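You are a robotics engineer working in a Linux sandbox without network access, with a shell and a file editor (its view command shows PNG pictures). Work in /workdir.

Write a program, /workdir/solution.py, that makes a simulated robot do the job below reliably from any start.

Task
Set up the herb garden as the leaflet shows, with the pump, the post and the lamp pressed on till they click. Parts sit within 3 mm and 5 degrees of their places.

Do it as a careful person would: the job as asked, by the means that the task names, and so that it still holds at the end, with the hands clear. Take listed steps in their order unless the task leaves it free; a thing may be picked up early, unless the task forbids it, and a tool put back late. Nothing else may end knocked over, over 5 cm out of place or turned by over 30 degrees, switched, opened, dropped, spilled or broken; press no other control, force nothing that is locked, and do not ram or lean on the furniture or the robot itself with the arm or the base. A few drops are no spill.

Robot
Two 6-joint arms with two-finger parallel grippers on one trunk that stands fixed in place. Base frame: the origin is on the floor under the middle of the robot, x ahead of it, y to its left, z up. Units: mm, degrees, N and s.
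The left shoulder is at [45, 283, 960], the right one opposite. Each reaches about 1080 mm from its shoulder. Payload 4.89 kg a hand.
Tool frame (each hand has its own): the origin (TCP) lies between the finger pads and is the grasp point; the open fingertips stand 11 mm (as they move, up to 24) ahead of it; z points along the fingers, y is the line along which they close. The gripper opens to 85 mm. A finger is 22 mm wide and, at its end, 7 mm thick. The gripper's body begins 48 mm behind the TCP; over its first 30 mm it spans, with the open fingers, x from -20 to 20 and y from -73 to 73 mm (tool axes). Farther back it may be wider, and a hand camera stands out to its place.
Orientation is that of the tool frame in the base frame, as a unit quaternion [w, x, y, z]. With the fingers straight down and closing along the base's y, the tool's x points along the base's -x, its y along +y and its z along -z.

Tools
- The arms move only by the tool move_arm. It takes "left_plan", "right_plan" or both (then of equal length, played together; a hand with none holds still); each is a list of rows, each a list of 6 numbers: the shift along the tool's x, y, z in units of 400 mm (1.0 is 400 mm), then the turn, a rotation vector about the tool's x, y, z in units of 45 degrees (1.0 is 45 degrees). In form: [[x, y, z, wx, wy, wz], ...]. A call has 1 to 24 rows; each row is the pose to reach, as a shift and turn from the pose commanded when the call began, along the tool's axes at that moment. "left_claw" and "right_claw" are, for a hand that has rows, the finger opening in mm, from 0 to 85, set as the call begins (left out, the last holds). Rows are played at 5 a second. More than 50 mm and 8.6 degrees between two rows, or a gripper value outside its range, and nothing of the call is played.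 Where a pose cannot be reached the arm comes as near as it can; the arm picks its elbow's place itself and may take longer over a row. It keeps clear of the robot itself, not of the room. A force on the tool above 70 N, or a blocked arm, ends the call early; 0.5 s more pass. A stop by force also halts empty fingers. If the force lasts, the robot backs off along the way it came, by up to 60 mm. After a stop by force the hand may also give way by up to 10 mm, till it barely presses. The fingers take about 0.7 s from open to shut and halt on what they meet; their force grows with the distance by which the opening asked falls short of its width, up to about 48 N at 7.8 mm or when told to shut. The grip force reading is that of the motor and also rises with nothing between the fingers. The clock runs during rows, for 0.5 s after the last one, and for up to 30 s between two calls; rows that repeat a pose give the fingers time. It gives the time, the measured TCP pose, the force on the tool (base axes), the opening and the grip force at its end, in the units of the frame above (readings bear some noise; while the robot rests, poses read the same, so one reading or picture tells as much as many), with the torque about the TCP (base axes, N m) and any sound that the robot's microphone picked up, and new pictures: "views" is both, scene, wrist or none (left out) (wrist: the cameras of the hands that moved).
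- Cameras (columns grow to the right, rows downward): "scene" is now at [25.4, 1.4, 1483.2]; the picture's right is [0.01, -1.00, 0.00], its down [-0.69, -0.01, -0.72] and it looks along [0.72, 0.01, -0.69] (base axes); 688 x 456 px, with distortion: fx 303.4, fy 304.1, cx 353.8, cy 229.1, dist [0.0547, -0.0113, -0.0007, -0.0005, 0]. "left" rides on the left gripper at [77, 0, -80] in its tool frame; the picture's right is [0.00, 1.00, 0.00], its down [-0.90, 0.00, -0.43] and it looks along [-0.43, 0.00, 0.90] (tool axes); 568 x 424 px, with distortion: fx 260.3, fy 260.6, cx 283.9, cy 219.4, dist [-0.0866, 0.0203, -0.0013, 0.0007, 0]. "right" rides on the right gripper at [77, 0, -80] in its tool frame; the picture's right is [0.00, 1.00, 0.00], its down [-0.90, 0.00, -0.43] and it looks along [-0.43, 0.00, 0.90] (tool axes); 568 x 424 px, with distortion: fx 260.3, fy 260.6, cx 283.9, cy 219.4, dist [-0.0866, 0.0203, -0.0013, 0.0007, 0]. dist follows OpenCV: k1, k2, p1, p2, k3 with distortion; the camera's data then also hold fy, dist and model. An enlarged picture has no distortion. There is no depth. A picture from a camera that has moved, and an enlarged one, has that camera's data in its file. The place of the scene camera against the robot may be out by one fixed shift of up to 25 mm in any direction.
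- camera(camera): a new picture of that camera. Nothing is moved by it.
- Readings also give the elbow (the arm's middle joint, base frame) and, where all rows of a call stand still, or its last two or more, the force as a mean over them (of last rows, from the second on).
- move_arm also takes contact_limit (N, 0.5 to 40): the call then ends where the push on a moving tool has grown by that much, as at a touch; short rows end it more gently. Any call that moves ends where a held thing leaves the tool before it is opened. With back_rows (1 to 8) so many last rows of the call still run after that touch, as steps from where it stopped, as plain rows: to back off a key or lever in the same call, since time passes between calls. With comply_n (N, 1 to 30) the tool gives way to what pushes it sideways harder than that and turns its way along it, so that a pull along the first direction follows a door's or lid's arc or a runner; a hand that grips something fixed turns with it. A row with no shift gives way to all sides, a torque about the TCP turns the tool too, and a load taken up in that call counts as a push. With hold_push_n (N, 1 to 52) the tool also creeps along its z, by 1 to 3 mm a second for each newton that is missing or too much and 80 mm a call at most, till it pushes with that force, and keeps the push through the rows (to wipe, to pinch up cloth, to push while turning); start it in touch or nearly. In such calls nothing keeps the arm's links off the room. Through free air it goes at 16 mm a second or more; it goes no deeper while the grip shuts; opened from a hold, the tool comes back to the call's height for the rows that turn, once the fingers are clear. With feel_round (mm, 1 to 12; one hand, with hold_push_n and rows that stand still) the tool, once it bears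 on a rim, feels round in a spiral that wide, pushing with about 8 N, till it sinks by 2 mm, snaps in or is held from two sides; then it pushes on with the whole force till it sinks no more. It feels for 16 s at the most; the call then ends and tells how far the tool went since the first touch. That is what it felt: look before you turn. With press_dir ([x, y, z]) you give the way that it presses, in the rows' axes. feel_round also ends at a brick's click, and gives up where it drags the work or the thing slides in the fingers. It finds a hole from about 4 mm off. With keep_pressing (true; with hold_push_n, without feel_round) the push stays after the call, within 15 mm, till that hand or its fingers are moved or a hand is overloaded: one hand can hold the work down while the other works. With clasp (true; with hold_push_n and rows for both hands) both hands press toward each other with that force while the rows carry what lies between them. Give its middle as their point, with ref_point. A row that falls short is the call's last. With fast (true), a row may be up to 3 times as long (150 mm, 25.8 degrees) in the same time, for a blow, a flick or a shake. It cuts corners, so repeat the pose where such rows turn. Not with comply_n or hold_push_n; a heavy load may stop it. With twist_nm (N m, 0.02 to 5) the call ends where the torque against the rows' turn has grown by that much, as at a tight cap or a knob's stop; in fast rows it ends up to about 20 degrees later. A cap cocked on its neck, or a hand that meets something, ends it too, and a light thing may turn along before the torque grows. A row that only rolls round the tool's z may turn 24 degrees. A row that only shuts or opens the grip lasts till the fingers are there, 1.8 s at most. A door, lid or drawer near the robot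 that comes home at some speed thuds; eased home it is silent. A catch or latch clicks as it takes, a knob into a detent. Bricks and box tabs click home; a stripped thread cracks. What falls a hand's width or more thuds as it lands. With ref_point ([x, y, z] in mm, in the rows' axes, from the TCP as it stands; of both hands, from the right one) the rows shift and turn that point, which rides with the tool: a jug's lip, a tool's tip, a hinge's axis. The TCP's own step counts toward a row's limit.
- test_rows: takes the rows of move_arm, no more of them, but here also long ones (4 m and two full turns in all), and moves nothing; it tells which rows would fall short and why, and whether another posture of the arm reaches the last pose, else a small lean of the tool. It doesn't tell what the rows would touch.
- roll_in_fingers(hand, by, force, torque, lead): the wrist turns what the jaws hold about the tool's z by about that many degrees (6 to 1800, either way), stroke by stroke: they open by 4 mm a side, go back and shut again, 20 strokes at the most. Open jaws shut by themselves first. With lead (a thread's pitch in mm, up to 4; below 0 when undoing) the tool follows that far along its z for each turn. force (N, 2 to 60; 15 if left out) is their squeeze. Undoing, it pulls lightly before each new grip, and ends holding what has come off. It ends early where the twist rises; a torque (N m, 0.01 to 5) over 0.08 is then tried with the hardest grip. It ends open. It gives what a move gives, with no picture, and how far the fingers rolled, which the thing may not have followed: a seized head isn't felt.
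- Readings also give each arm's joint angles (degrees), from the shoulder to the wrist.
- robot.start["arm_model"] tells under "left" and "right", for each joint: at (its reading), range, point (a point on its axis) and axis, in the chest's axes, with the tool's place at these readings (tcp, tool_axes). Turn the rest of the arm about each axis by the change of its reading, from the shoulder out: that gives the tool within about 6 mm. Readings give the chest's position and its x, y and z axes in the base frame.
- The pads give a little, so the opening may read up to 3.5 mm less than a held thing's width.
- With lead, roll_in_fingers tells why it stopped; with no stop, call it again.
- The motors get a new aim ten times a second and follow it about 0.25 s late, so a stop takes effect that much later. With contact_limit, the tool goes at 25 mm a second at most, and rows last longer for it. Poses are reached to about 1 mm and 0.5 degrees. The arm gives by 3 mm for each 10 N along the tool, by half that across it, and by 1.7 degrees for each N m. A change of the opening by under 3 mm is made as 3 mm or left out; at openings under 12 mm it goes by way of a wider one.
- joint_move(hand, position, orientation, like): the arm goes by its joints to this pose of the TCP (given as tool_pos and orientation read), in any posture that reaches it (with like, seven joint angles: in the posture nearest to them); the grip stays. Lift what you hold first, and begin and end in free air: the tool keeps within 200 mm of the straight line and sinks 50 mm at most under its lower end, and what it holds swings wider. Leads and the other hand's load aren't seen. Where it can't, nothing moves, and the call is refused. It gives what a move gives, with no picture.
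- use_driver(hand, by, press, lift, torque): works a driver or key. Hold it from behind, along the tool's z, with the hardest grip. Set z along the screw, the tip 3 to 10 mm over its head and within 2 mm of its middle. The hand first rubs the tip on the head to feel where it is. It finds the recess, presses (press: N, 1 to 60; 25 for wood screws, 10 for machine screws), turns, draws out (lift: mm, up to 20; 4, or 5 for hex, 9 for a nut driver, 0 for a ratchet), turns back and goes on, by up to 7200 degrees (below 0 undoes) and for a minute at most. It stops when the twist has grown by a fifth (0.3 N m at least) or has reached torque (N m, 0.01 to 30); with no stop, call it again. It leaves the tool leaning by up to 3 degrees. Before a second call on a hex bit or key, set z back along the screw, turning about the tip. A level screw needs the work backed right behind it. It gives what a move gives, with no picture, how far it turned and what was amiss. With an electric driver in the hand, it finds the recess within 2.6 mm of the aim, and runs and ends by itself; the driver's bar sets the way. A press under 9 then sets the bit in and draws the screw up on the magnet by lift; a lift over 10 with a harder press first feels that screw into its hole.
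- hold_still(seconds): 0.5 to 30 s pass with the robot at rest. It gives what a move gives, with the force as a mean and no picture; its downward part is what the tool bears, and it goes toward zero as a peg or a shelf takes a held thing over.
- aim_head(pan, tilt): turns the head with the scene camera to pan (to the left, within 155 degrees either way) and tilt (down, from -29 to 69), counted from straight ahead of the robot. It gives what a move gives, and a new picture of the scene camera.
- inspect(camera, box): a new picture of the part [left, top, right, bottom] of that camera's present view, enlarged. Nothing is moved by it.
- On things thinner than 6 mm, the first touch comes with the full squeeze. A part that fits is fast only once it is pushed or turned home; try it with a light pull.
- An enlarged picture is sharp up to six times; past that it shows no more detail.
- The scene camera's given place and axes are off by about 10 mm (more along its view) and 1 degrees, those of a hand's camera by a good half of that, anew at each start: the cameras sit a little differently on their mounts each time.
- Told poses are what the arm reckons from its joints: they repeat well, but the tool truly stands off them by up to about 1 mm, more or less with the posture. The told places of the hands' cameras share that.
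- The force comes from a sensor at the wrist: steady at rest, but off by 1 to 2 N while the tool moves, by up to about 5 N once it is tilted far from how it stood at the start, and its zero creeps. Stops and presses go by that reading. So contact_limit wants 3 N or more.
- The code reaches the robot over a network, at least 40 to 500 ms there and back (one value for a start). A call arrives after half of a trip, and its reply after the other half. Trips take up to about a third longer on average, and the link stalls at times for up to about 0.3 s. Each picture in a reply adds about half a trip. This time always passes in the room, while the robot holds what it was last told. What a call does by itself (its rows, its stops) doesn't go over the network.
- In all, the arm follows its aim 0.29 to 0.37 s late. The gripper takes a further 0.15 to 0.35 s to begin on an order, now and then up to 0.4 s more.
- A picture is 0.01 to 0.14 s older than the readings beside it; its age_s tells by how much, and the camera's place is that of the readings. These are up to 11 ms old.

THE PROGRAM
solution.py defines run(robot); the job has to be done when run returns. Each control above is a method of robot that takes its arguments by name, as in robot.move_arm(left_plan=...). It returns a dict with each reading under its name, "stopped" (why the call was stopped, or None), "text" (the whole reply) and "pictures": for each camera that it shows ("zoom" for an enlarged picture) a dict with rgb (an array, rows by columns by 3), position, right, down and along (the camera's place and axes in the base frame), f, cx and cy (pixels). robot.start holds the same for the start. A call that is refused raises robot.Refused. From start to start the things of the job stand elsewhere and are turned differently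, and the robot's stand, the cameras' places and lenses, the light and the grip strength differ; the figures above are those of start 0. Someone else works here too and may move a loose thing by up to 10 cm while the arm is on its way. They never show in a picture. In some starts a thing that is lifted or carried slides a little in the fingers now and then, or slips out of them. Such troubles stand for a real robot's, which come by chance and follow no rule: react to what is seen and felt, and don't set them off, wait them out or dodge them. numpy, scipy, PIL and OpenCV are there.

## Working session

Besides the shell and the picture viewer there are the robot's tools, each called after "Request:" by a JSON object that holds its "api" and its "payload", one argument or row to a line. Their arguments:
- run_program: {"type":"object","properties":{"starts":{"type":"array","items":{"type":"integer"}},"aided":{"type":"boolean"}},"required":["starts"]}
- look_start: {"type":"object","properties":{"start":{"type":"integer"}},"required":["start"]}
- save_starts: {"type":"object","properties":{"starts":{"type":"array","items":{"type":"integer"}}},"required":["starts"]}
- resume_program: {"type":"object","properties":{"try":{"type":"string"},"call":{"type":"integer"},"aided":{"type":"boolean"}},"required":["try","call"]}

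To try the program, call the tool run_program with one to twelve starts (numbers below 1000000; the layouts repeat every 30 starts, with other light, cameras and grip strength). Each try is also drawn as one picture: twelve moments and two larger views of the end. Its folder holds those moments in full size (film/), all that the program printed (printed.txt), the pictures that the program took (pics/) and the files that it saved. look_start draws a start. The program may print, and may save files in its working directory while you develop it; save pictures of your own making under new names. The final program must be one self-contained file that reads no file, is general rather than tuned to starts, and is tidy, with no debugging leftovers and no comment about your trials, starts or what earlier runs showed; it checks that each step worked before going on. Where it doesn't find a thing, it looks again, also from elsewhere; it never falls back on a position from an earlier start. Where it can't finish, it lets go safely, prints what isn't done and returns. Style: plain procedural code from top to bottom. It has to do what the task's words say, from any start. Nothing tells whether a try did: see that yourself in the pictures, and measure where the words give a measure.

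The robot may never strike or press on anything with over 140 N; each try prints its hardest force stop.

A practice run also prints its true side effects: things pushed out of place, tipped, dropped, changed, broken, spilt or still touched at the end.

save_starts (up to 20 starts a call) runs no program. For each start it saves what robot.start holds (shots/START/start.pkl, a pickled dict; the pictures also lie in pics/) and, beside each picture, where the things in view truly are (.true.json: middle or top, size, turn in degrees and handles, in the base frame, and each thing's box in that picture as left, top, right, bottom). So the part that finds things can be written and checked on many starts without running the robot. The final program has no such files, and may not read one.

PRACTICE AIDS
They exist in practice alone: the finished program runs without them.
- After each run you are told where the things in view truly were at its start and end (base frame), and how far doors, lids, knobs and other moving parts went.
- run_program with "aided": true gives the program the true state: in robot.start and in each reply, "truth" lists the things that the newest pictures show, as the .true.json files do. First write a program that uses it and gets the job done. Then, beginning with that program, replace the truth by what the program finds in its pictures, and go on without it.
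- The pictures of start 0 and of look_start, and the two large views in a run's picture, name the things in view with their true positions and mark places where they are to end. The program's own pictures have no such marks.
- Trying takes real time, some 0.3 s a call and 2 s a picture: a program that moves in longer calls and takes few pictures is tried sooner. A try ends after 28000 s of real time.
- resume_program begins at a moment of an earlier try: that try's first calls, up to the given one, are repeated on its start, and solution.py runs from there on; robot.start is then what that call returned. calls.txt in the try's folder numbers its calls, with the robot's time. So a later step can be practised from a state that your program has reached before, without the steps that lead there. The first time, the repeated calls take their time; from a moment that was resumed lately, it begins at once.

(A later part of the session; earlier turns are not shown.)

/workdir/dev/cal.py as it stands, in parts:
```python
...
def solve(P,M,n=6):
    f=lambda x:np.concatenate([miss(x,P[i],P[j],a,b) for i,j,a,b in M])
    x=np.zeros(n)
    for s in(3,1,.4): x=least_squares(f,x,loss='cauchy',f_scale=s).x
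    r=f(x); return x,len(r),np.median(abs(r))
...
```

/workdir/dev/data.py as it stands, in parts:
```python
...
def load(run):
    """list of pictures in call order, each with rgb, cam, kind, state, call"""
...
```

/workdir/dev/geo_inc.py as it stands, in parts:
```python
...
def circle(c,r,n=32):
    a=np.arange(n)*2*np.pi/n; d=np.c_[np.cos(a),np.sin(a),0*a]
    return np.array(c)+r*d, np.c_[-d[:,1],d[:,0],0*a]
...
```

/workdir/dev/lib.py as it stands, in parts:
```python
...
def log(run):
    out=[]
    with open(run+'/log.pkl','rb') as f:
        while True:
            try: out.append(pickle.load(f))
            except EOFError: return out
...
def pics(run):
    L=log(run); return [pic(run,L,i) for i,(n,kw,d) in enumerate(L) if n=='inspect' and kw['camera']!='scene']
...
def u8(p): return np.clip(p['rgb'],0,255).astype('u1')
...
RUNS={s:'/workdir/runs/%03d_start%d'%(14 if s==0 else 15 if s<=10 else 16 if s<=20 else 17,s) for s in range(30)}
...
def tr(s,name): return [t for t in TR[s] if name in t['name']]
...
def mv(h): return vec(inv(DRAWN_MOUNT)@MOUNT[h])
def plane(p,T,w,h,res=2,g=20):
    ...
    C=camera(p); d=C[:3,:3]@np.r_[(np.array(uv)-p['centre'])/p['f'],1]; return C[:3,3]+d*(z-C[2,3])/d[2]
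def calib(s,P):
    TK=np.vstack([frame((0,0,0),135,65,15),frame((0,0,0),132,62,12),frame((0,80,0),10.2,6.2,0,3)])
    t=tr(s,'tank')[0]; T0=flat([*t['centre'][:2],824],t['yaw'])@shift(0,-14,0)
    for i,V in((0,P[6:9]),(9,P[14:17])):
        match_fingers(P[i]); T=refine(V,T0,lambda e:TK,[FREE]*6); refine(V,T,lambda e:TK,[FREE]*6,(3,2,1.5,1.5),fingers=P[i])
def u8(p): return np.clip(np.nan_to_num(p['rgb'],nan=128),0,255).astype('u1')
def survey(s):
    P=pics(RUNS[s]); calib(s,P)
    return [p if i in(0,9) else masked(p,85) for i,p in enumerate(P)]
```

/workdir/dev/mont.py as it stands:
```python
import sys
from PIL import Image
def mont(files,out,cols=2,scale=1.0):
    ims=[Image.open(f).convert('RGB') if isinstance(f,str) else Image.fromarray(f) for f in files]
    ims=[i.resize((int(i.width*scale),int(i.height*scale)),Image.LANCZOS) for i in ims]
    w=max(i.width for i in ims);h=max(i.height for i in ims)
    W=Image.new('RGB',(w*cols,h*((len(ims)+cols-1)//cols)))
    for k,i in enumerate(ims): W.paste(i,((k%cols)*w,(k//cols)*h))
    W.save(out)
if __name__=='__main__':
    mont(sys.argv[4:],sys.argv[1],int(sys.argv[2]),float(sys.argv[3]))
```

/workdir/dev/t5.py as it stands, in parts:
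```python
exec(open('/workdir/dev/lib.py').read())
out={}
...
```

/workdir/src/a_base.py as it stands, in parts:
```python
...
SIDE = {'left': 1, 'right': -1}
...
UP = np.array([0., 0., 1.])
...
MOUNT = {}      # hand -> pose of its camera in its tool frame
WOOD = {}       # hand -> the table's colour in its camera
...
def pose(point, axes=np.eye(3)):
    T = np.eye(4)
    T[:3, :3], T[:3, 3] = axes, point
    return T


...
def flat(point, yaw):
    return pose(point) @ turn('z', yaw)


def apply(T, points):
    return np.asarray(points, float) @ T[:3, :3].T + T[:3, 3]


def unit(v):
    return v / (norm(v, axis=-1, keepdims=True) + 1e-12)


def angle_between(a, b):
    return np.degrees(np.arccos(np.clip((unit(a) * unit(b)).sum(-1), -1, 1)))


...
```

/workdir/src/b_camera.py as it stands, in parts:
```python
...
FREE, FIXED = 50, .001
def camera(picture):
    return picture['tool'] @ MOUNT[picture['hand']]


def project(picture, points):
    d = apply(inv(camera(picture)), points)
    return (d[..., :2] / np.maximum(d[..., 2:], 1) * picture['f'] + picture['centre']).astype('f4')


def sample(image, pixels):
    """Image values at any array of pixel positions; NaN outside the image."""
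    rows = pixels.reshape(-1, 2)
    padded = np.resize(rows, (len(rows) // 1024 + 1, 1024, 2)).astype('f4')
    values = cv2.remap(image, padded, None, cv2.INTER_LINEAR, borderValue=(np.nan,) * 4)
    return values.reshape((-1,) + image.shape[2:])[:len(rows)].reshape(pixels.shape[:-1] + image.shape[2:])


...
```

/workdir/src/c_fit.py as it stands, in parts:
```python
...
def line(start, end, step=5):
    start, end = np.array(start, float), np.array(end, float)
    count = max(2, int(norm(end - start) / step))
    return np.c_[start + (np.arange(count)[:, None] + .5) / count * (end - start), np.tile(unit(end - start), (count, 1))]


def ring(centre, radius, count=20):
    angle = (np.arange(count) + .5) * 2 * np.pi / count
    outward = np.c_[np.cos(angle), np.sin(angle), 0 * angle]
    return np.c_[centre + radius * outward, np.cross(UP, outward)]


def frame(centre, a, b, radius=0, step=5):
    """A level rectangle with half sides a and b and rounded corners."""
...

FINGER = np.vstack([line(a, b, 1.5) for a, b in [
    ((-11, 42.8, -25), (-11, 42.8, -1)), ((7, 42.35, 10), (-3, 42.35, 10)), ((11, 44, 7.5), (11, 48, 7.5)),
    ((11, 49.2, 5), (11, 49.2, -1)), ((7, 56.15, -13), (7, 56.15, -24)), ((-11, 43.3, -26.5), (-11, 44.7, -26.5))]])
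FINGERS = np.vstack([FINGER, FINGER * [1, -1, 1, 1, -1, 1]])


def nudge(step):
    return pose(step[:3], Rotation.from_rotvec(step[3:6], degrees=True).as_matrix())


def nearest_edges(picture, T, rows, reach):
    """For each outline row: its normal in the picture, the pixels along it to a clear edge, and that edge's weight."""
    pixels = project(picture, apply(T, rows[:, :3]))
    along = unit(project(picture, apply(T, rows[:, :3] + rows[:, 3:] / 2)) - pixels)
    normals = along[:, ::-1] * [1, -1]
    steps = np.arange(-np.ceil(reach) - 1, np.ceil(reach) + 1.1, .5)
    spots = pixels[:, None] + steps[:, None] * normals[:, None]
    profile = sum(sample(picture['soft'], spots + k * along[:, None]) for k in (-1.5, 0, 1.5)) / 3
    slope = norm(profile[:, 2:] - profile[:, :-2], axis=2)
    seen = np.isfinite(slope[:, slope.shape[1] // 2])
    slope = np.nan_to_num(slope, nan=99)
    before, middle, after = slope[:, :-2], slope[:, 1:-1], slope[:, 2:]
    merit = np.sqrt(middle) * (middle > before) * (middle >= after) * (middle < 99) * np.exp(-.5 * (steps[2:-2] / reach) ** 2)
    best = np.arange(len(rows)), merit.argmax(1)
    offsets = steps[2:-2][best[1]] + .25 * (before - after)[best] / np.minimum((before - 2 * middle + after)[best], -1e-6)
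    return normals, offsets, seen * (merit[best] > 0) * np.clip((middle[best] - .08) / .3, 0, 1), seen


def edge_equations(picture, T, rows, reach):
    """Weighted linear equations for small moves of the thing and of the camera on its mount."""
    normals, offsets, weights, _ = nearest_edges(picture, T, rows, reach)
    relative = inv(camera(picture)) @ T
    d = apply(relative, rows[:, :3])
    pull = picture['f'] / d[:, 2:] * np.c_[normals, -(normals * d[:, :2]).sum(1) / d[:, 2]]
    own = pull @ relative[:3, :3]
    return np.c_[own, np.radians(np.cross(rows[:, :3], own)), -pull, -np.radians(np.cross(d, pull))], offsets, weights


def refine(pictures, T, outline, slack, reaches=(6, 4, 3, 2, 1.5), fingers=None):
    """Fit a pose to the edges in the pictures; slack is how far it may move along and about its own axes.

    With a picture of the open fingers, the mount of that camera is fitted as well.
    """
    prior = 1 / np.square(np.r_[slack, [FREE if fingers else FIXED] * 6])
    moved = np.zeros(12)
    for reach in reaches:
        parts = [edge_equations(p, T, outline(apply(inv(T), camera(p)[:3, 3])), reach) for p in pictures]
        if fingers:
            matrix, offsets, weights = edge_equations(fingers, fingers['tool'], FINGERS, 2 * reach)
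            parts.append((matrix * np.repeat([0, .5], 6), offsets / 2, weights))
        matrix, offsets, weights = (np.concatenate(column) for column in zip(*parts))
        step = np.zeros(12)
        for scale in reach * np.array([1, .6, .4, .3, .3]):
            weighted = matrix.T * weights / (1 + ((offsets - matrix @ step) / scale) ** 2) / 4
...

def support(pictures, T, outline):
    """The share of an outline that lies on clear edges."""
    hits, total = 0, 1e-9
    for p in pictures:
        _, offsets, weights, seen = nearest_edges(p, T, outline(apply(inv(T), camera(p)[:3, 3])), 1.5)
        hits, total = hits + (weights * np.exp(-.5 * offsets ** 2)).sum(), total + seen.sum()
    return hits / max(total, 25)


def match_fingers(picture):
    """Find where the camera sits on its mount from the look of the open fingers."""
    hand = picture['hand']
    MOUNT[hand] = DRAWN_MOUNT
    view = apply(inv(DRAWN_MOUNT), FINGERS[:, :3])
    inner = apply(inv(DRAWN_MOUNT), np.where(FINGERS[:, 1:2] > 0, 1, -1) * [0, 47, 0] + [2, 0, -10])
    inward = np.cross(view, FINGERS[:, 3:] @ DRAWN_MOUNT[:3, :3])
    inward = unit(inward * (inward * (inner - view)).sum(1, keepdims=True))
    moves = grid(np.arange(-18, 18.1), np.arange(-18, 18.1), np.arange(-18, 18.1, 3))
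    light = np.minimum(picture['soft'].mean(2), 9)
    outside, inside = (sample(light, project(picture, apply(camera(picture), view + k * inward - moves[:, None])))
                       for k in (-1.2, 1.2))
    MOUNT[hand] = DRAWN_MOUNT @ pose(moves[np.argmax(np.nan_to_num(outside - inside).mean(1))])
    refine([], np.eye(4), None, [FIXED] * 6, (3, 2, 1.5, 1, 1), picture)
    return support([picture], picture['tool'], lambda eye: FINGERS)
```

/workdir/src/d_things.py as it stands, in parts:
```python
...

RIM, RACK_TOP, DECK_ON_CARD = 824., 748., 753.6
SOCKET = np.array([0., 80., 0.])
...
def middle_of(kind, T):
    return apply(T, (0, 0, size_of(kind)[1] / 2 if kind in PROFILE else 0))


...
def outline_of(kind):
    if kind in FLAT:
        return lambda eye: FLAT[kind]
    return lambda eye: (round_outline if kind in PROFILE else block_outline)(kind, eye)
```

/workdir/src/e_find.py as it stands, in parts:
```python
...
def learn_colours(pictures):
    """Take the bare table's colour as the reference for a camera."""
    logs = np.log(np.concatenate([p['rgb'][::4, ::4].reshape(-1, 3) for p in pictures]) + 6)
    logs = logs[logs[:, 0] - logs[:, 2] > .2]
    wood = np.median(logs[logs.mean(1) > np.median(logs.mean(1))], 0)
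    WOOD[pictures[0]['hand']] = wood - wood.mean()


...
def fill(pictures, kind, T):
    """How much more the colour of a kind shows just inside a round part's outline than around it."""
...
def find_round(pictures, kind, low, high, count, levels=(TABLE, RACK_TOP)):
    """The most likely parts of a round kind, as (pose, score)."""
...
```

```bash
cd /workdir; python3 - <<'E'
s=open('src/c_fit.py').read()
a=s.index('FINGER = np.vstack'); b=s.index('def nudge')
s=s[:a]+'''FINGER = np.vstack([line(a, b, 1.5) for a, b in [
    ((-10.4, 42.8, -25.7), (-10.4, 42.8, -1.7)), ((7.6, 42.35, 9.3), (-2.4, 42.35, 9.3)), ((11.6, 44, 6.8), (11.6, 48, 6.8)),
    ((11.6, 49.2, 4.3), (11.6, 49.2, -1.7)), ((7.6, 56.15, -13.7), (7.6, 56.15, -24.7)),
    ((-10.4, 43.3, -27.2), (-10.4, 44.7, -27.2))]])
FINGERS = np.vstack([FINGER, FINGER * [1, -1, 1, 1, -1, 1]])


'''+s[s.index('def nearest_edges'):]
a=s.index('def edge_equations'); b=s.index('def support')
s=s[:a]+'''def edge_equations(picture, T, rows, reach):
    """Weighted linear equations for a small shift and turn of a thing in its own frame."""
    normals, offsets, weights, _ = nearest_edges(picture, T, rows, reach)
    relative = inv(camera(picture)) @ T
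    d = apply(relative, rows[:, :3])
    pull = picture['f'] / d[:, 2:] * np.c_[normals, -(normals * d[:, :2]).sum(1) / d[:, 2]] @ relative[:3, :3]
    return np.c_[pull, np.radians(np.cross(rows[:, :3], pull))], offsets, weights


def refine(pictures, T, outline, slack, reaches=(6, 4, 3, 2, 1.5)):
    """Fit a pose to the edges in the pictures; slack is how far it may move along and about its own axes."""
    prior, moved = 1 / np.square(slack), np.zeros(6)
    for reach in reaches:
        parts = [edge_equations(p, T, outline(apply(inv(T), camera(p)[:3, 3])), reach) for p in pictures]
        matrix, offsets, weights = (np.concatenate(column) for column in zip(*parts))
        step = np.zeros(6)
        for scale in reach * np.array([1, .6, .4, .3, .3]):
            weighted = matrix.T * weights / (1 + ((offsets - matrix @ step) / scale) ** 2) / 4
            step = np.linalg.solve(weighted @ matrix + np.diag(prior), weighted @ offsets - prior * moved)
        moved += step
        T = T @ pose(step[:3], Rotation.from_rotvec(step[3:], degrees=True).as_matrix())
    return T


'''+s[b:]
a=s.index("    refine([], np.eye(4)")
s=s[:a]+'''    seen = refine([picture], picture['tool'], lambda eye: FINGERS, [FREE] * 3 + [2] * 3, (6, 4, 3, 2, 2))
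    MOUNT[hand] = inv(seen) @ camera(picture)
    return support([picture], picture['tool'], lambda eye: FINGERS)
'''
open('src/c_fit.py','w').write(s)
s=open('dev/lib.py').read()
a=s.index('def calib'); b=s.index('def u8(p): return np.clip(np.nan')
s=s[:a]+'def calib(s,P): match_fingers(P[0]); match_fingers(P[9])\n'+s[b:]+'''
def overlay(p,kind,T,span=110,size=220,extra=()):
    c=project(p,middle_of(kind,T)); k=size/(span*p['f']/norm(camera(p)[:3,3]-T[:3,3]))
    M=np.array([[k,0,size/2-k*c[0]],[0,k,size/2-k*c[1]]]); im=cv2.warpAffine(u8(p),M,(size,size),flags=cv2.INTER_CUBIC)
    for kind,T,col in [(kind,T,(255,0,255))]+list(extra):
        rows=outline_of(kind)(apply(inv(T),camera(p)[:3,3]))
        for u,v in project(p,apply(T,rows[:,:3]))@M[:,:2].T+M[:,2]:
            if abs(u)<1e4 and abs(v)<1e4: cv2.circle(im,(int(u*8),int(v*8)),5,col,-1,cv2.LINE_AA,3)
    return im
'''
open('dev/lib.py','w').write(s)
s=open('src/d_things.py').read()
s=s.replace('824., 748., 753.6','824.2, 748.2, 754.5'); open('src/d_things.py','w').write(s)
E
rm -f v/a.png; python3 - <<'E'
exec(open('/workdir/dev/lib.py').read())
O=pickle.load(open('dev/ba.pkl','rb')); d=[]
for s in range(30):
    P=pics(RUNS[s]); calib(s,P); d+=[O[s,h][2]-mv(h) for h in SIDE]
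print(np.mean(d,0),np.std(d,0),np.abs(d).max(0))
ims=[]
for s,k,n in ((1,'pump',0),(2,'pump',0),(14,'pump',0),(24,'pump',0),(26,'pump',0),(1,'dome',4),(8,'dome',4),(4,'dome',4)):
    P=survey(s); R=P[1:6]; learn_colours(R); F=find_round(R,k,(570,-620),(1100,60),n+1); T,sc=F[n]
    print(s,k,middle_of(k,T),angle_between(T[:3,2],UP),support(R,T,outline_of(k)),fill(R,k,T))
    for p in R[:2]: ims.append(overlay(p,k,T))
    for p in R[:2]: ims.append(overlay(dict(p,rgb=np.dstack([p[k]*255]*3)),k,T))
mont(ims,'v/a.png',8,1)
E
```

```text
[ 0.29 -0.03 -0.   -0.02 -0.06  0.03] [0.59 0.44 0.54 0.12 0.13 0.09] [1.53 1.2  2.5  0.3  0.39 0.19]
1 pump [ 947.71 -351.17  745.09] 91.63364666992588 0.7468726931070258 0.42370676503548127
2 pump [ 885.51 -331.19  767.28] 88.44592595770216 0.6876966274284358 0.4772846759104878
14 pump [ 968.77 -347.78  754.79] 70.45338553517976 0.7462586776578805 0.29441962622225604
24 pump [ 944.63 -338.91  780.75] 179.79834497459206 0.3821811214522681 0.34923673620602735
26 pump [ 870.72 -279.99  763.18] 92.05107932053795 0.7006721924758044 0.5553242236337795
1 dome [ 772.29 -497.26  747.68] 179.83313864906557 0.7206825793897055 0.295432456334432
8 dome [1061.98 -304.91  751.21] 90.9809203227286 0.5050090239591881 0.39333688259124755
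4 dome [ 772.79 -557.89  747.53] 179.85696901567974 0.7024310557165517 0.17570266237965337
```

View /workdir/v/a.png

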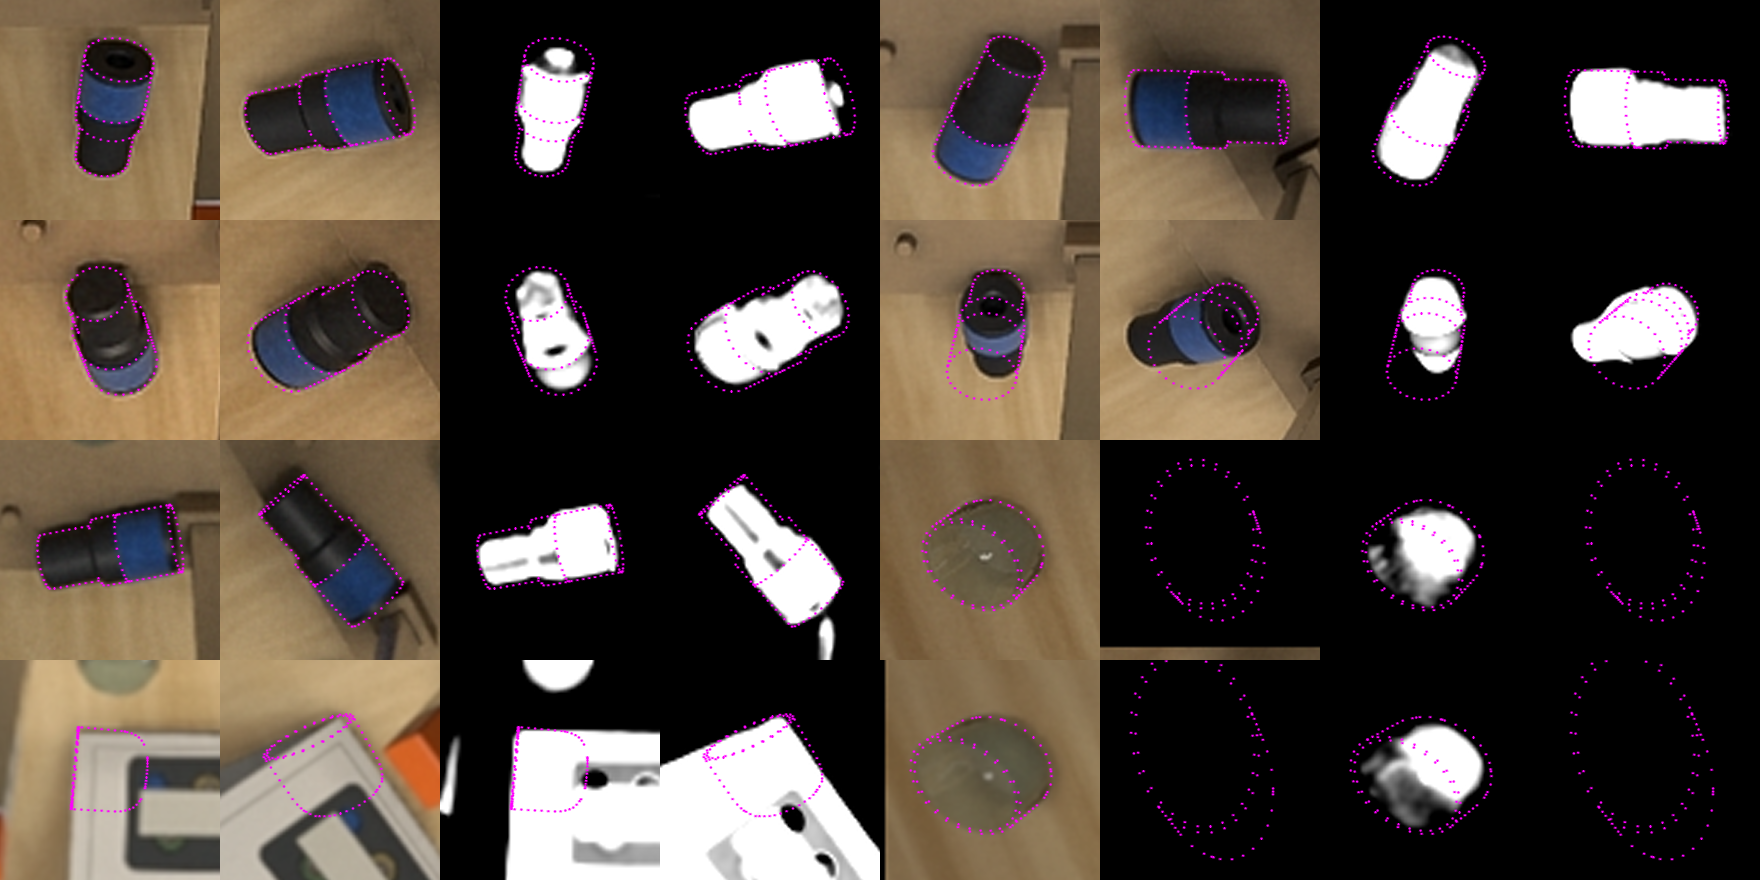

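```bash
cd /workdir
rm -f v/a.png; python3 - <<'E'
exec(open('/workdir/dev/lib.py').read())
X=[];Y=[]
for s in range(30):
    P=survey(s); R=P[1:5]; learn_colours(R); r=np.random.RandomState(s)
    for p in R:
        l=cv2.GaussianBlur(np.log(p['rgb']+6),(0,0),1)-WOOD['right']; f=np.dstack([l[...,2]-l[...,0],l[...,1]-(l[...,0]+l[...,2])/2,l.mean(2)-np.nanpercentile(l.mean(2),75)])
        for t in tr(s,'dome'):
            c=np.array(t['centre']); k=1 if c[2]>760 else 6
            v=sample(f,project(p,c+unit(r.randn(6*k,3))*15)); X.append(v); Y+=[1]*len(v)
            v=sample(f,project(p,c+ring(0,38,6*k)[:,:3]*[1,1,0])); X.append(v); Y+=[0]*len(v)
X=np.concatenate(X);Y=np.array(Y); m=np.isfinite(X).all(1)&(abs(X[:,0]-.1)<.3)&(abs(X[:,1])<.08)&(X[:,2]>-1); X,Y=X[m],Y[m]
for cols in([0],[0,1],[0,1,2]):
    A=np.c_[X[:,cols],np.ones(len(X))]; w=np.zeros(A.shape[1])
    for _ in range(20):
        q=1/(1+np.exp(-A@w)); w+=np.linalg.solve((A.T*q*(1-q))@A,A.T@(Y-q))
    z=A@w/w[0]-w[-1]/w[0]; print(w/w[0],((A@w>0)!=Y).mean(),np.percentile(z[Y==0],[50,75,90]),np.percentile(z[Y==1],[5,10,25,50]))
s=2; P=survey(s)
mont([plane(P[i],flat((790,363,742),-90),180,180,2) for i in(10,11)]+[plane(P[11],flat((790,363,758),-90),180,180,2)],'v/a.png',3,.9)
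E
```

```text
[ 1.   -0.09] 0.0679327428314067 [0.01 0.03 0.06] [0.07 0.1  0.15 0.21]
[ 1.    3.84 -0.09] 0.03377871190511935 [-0.03 -0.    0.02] [0.12 0.14 0.17 0.2 ]
[ 1.    3.91 -0.08 -0.11] 0.031977180603512984 [-0.02 -0.    0.02] [0.15 0.17 0.19 0.22]
```

View /workdir/v/a.png

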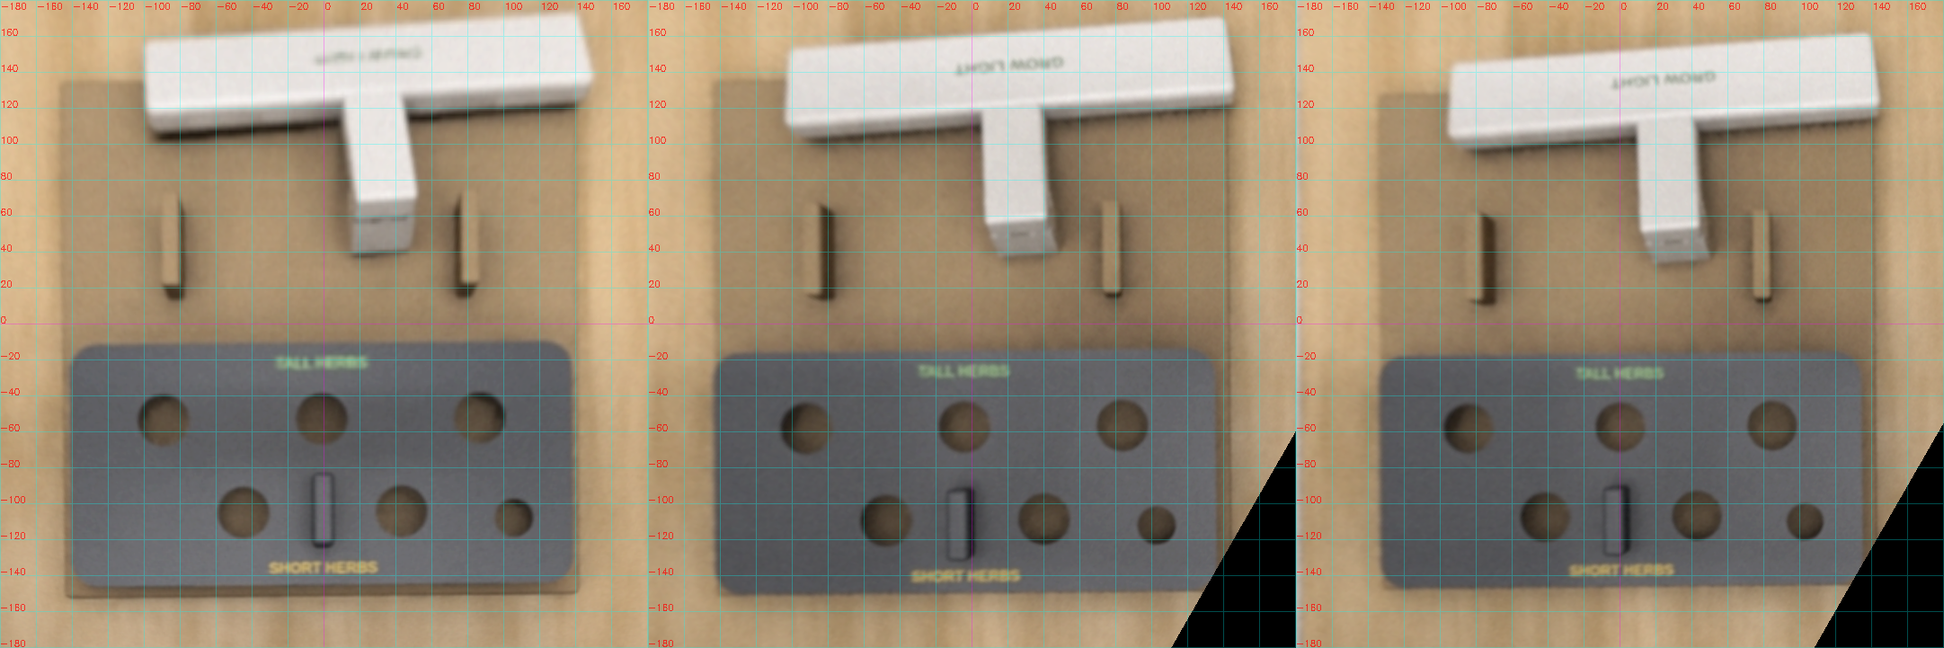

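```bash
cd /workdir; cat src/e_find.py | sed -n 1,200p
```

```text
# ---------------------------------------------------------------- finding things

def ramp(values, low, high):
    return np.clip((values - low) / (high - low), 0, 1)


def learn_colours(pictures):
    """Take the bare table's colour as the reference for a camera."""
    logs = np.log(np.concatenate([p['rgb'][::4, ::4].reshape(-1, 3) for p in pictures]) + 6)
    logs = logs[logs[:, 0] - logs[:, 2] > .2]
    wood = np.median(logs[logs.mean(1) > np.median(logs.mean(1))], 0)
    WOOD[pictures[0]['hand']] = wood - wood.mean()


def likeness(picture, kind):
    """For each pixel, from 0 to 1, how well its colour suits a kind of thing."""
    r, g, b = np.moveaxis(np.log(cv2.GaussianBlur(picture['rgb'], (0, 0), 1) + 6) - WOOD[picture['hand']], 2, 0)
    blue, green, light = b - r, g - (r + b) / 2, (r + g + b) / 3
    light = light - np.nanpercentile(light[::4, ::4], 75)
    pale = ramp(blue, .06, .14) * ramp(blue, .65, .5) * ramp(green, .16, .08)
    return {'green': ramp(green, .07, .18) * ramp(green + .45 * blue, .1, .2),
            'yellow': ramp(blue, -.15, -.4) * ramp(green + .25 * blue, -.04, .04) * ramp(green + .45 * blue, .2, .1),
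            'plug': ramp(light, -.75, -1.1) * ramp(blue, .05, -.05) * ramp(green, .1, .03),
            'dome': pale * ramp(light, -1.2, -.8),
            'cap': ramp(blue, .7, 1.1),
            'pump': np.maximum(ramp(blue, .6, .9), ramp(blue, .1, .25) * ramp(light, -.5, -.8)) * ramp(green, .1, .03),
            'post': ramp(blue, -.4, -.7) * ramp(green + .25 * blue, -.05, -.15),
            'lamp': pale * ramp(light, -.3, -.05),
            'leaflet': ramp(blue, .1, .2) * ramp(light, -1.1, -.7)}[kind].astype('f4')


def scan(layer, template, attitudes, low, high, cell):
    """Slide a template over an area in each attitude. Returns the locally best poses and their scores, best first.

    layer(points) rates a level grid of points; template(attitude) gives points and their weights.
    """
    templates = [template(A) for A in attitudes]
    edge = int(max(np.abs(points[:, :2]).max() for points, _ in templates) / cell) + 2
    nx, ny = ((np.array(high) - low) / cell).astype(int) + 1
    floor = grid(np.arange(-edge, nx + edge), np.arange(-edge, ny + edge), [0]).reshape(nx + 2 * edge, -1, 3) * cell + [*low, 0]
    layers, best, which = {}, np.full((nx, ny), -9.), np.zeros((nx, ny), int)
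    for k, (points, weights) in enumerate(templates):
        total = 0
        for (i, j, z), weight in zip(np.round(points / [cell, cell, 4]).astype(int) + [edge, edge, 0], weights.tolist()):
            if z not in layers:
                layers[z] = layer(floor + 4 * z * UP)
            total = total + weight * layers[z][i:i + nx, j:j + ny]
        which[total.real > best] = k
        best = np.maximum(best, total.real)
    peaks = np.argwhere(best == ndimage.maximum_filter(best, int(24 / cell) | 1))
    peaks = sorted(peaks.tolist(), key=lambda p: -best[p[0], p[1]])[:30]
    return [(shift(low[0] + i * cell, low[1] + j * cell, 0) @ attitudes[which[i, j]], best[i, j]) for i, j in peaks]


def votes(pictures, kind):
    """A layer function: how well the pictures agree that points have the colour of a kind."""
    maps = [p.setdefault(kind, likeness(p, kind)) for p in pictures]

    def layer(points):
        values = np.array([sample(m, project(p, points)) for p, m in zip(pictures, maps)])
        return ((np.nansum(values, 0) / np.maximum(np.isfinite(values).sum(0), min(len(maps), 1.5))) ** 2).astype('f4')
    return layer


def region(inside, outside):
    weights = np.r_[np.full(len(inside), 1 / len(inside)), np.full(len(outside), -1 / len(outside))]
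    return lambda A: (apply(A, np.vstack([inside[:, :3], outside[:, :3]])), weights)


def find_flat(pictures, kind, level, low, high):
    """The pose of the tank, the deck or the rack, from the directions of edges in the plane of its top."""
    def layer(points):
        total = 0
        for p in pictures:
            view = cv2.GaussianBlur(sample(p['soft'], project(p, points)), (0, 0), .6)
            slope = np.nan_to_num(np.gradient(view, axis=0) + 1j * np.gradient(view, axis=1))
            double = (slope ** 2).sum(2)
            total = total + double / (np.abs(double) + .04)
        return ndimage.gaussian_filter(total / len(pictures), .7).astype('c8')

    def template(A):
        rows = FLAT[kind][::2]
        tangents = rows[:, 3:] @ A[:3, :3].T
        return apply(A, rows[:, :3]), -(tangents[:, 0] - 1j * tangents[:, 1]) ** 2 / len(rows)

    found = scan(layer, template, [flat(level * UP, yaw) for yaw in range(0, 360, 3)], low, high, 3)
    fits = [refine(pictures, T, outline_of(kind), (FREE, FREE, 2, 1, 1, FREE)) for T, _ in found[:3] for T in (T, T @ turn('z', 180))]
    scores = [support(pictures, T, outline_of(kind)) for T in fits]
    return fits[np.argmax(scores)], max(scores)


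def best_fit(pictures, kind, starts, slack, reaches=(6, 4, 3, 2, 1.5)):
    fits = [refine(pictures, T, outline_of(kind), slack, reaches) for T in starts]
    scores = [support(pictures, T, outline_of(kind)) for T in fits]
    return fits[np.argmax(scores)], max(scores)


def find_lamp(pictures, low, high):
    inside = np.vstack([grid(range(-110, 111, 20), (-14, 14), [-4]), grid((-7, 7), (38, 53, 68, 83), [-4])])
    outside = np.vstack([grid(range(-110, 111, 20), [-37], [-8]), grid((-105, -80, -55, -32, 32, 55, 80, 105), [37], [-8]),
                         grid((-131, 131), (-12, 12), [-8]), grid((-30, 30), (55, 70, 85), [-8])])
    rests = [(752, 15), (761, 8), (772, 0)]
    attitudes = [flat(z * UP, yaw) @ turn('x', tilt) for yaw in range(0, 360, 4) for z, tilt in rests]
    found = scan(votes(pictures, 'lamp'), region(inside, outside), attitudes, low, high, 4)
    starts = [flat((*T[:2, 3], z), yaw_of(T)) @ turn('x', tilt) @ turn('y', roll)
              for T, _ in found[:1] for z, tilt in rests for roll in (-6, 0, 6)]
    return best_fit(pictures, 'lamp', starts, [FREE] * 3 + [8] * 3, (9, 7, 5, 4, 3, 2, 1.5))


def find_leaflet(pictures, low, high):
    inside, outside = (apply(LEAFLET, frame((148, 0, 0), 148 + k, 210 + k, 0, 35)[:, :3]) for k in (-7, 9))
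    attitudes = [flat(TABLE * UP, yaw) for yaw in range(-45, 46, 3)]
    return scan(votes(pictures, 'leaflet'), region(inside, outside), attitudes, low, high, 6)[0]


def attitudes_of(kind, level):
    """The ways in which a round part can rest on a level, each with its middle over the origin."""
    radius, height = size_of(kind)
    tilt = {'green': 81.4, 'yellow': 81.4, 'plug': 87, 'cap': 101}.get(kind, 90)
    low = max(r * np.sin(np.radians(tilt)) - (z - height / 2) * np.cos(np.radians(tilt)) for r, z in PROFILE[kind])
    ways = [(0, 0, height / 2), (0, 180, height / 2)] + [(yaw, tilt, low) for yaw in range(0, 360, 15)]
    if kind == 'pump' and level == TABLE:
        ways += [(yaw, tilt, 27) for yaw in range(0, 360, 15) for tilt in (68, 114)]
    return [flat((level + z) * UP, yaw) @ turn('y', tilt) @ shift(0, 0, -height / 2) for yaw, tilt, z in ways]


def fill(pictures, kind, T):
    """How much more the colour of a kind shows just inside a round part's outline than around it."""
    radii, heights = np.transpose(PROFILE[kind])
    hull = np.vstack([ring((0, 0, z), r, 16)[:, :3] for r, z in PROFILE[kind]])
    total = np.zeros(4)
    for p in pictures:
        if kind not in p:
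            p[kind] = likeness(p, kind)
        corners = cv2.convexHull(project(p, apply(T, hull)))[:, 0]
        lengths = np.r_[0, np.cumsum(norm(corners - np.roll(corners, -1, 0), axis=1))]
        spots = np.linspace(0, lengths[-1], 41)
        border = np.transpose([np.interp(spots, lengths, np.r_[c, c[0]]) for c in corners.T])
        outward = unit(np.diff(border, axis=0))[:, ::-1] * [1, -1] * p['f'] / norm(camera(p)[:3, 3] - T[:3, 3])
        inner, outer = (sample(p[kind], (border[1:] + border[:-1]) / 2 + k * outward) for k in (-3, 3))
        total += [np.nansum(inner), np.isfinite(inner).sum(), np.nansum(outer), np.isfinite(outer).sum()]
    return total[0] / max(total[1], 30) - total[2] / max(total[3], 30)


def find_round(pictures, kind, low, high, count, levels=(TABLE, RACK_TOP)):
    """The most likely parts of a round kind, as (pose, score)."""
    radius, height = size_of(kind)
    heights = np.linspace(5, height - 5, 4)
    inside = np.vstack([ring((0, 0, z), np.interp(z, *np.transpose(PROFILE[kind])[::-1]) - 4, 6) for z in heights])
    outside = np.vstack([ring((0, 0, z), radius + 6, 10) for z in (4, height / 2, height - 4)]
                        + [ring((0, 0, z), radius / 2, 3) for z in (-7, height + 7)])
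    layer, template = votes(pictures, kind), region(inside, outside)
    attitudes = [A for level in levels for A in attitudes_of(kind, level)]
    found = []
    for rough, score in scan(layer, template, attitudes, low, high, 2.5)[:count + 3]:
        spot = middle_of(kind, rough)[:2]
        if score < .1 or any(norm(middle_of(kind, T)[:2] - spot) < radius * 1.7 for T, _ in found):
            continue
        starts = []
        families = {}
        for A in attitudes:
            families.setdefault((round(A[2, 2], 1), round(A[2, 3])), []).append(A)
        for family in families.values():
            starts += scan(layer, template, family, spot - 12, spot + 12, 2)[:1]
        starts = sorted(starts, key=lambda start: -start[1])[:5]
        fits = []
        for T, _ in starts:
            for U in (T, T @ shift(0, 0, height) @ turn('x', 180))[:2 if abs(T[2, 2]) < .9 else 1]:
                fits.append(refine(pictures, U, outline_of(kind), (4, 4, 2.5, 1, 1, FIXED) if abs(T[2, 2]) > .9 else (3, 4, 4, 8, 5, FIXED), (3, 3, 2, 1.5)))
        scores = [(support(pictures, T, outline_of(kind)) + fill(pictures, kind, T)) / 2 for T in fits]
        found.append((fits[np.argmax(scores)], max(scores)))
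    return sorted(found, key=lambda fit: -fit[1])
```

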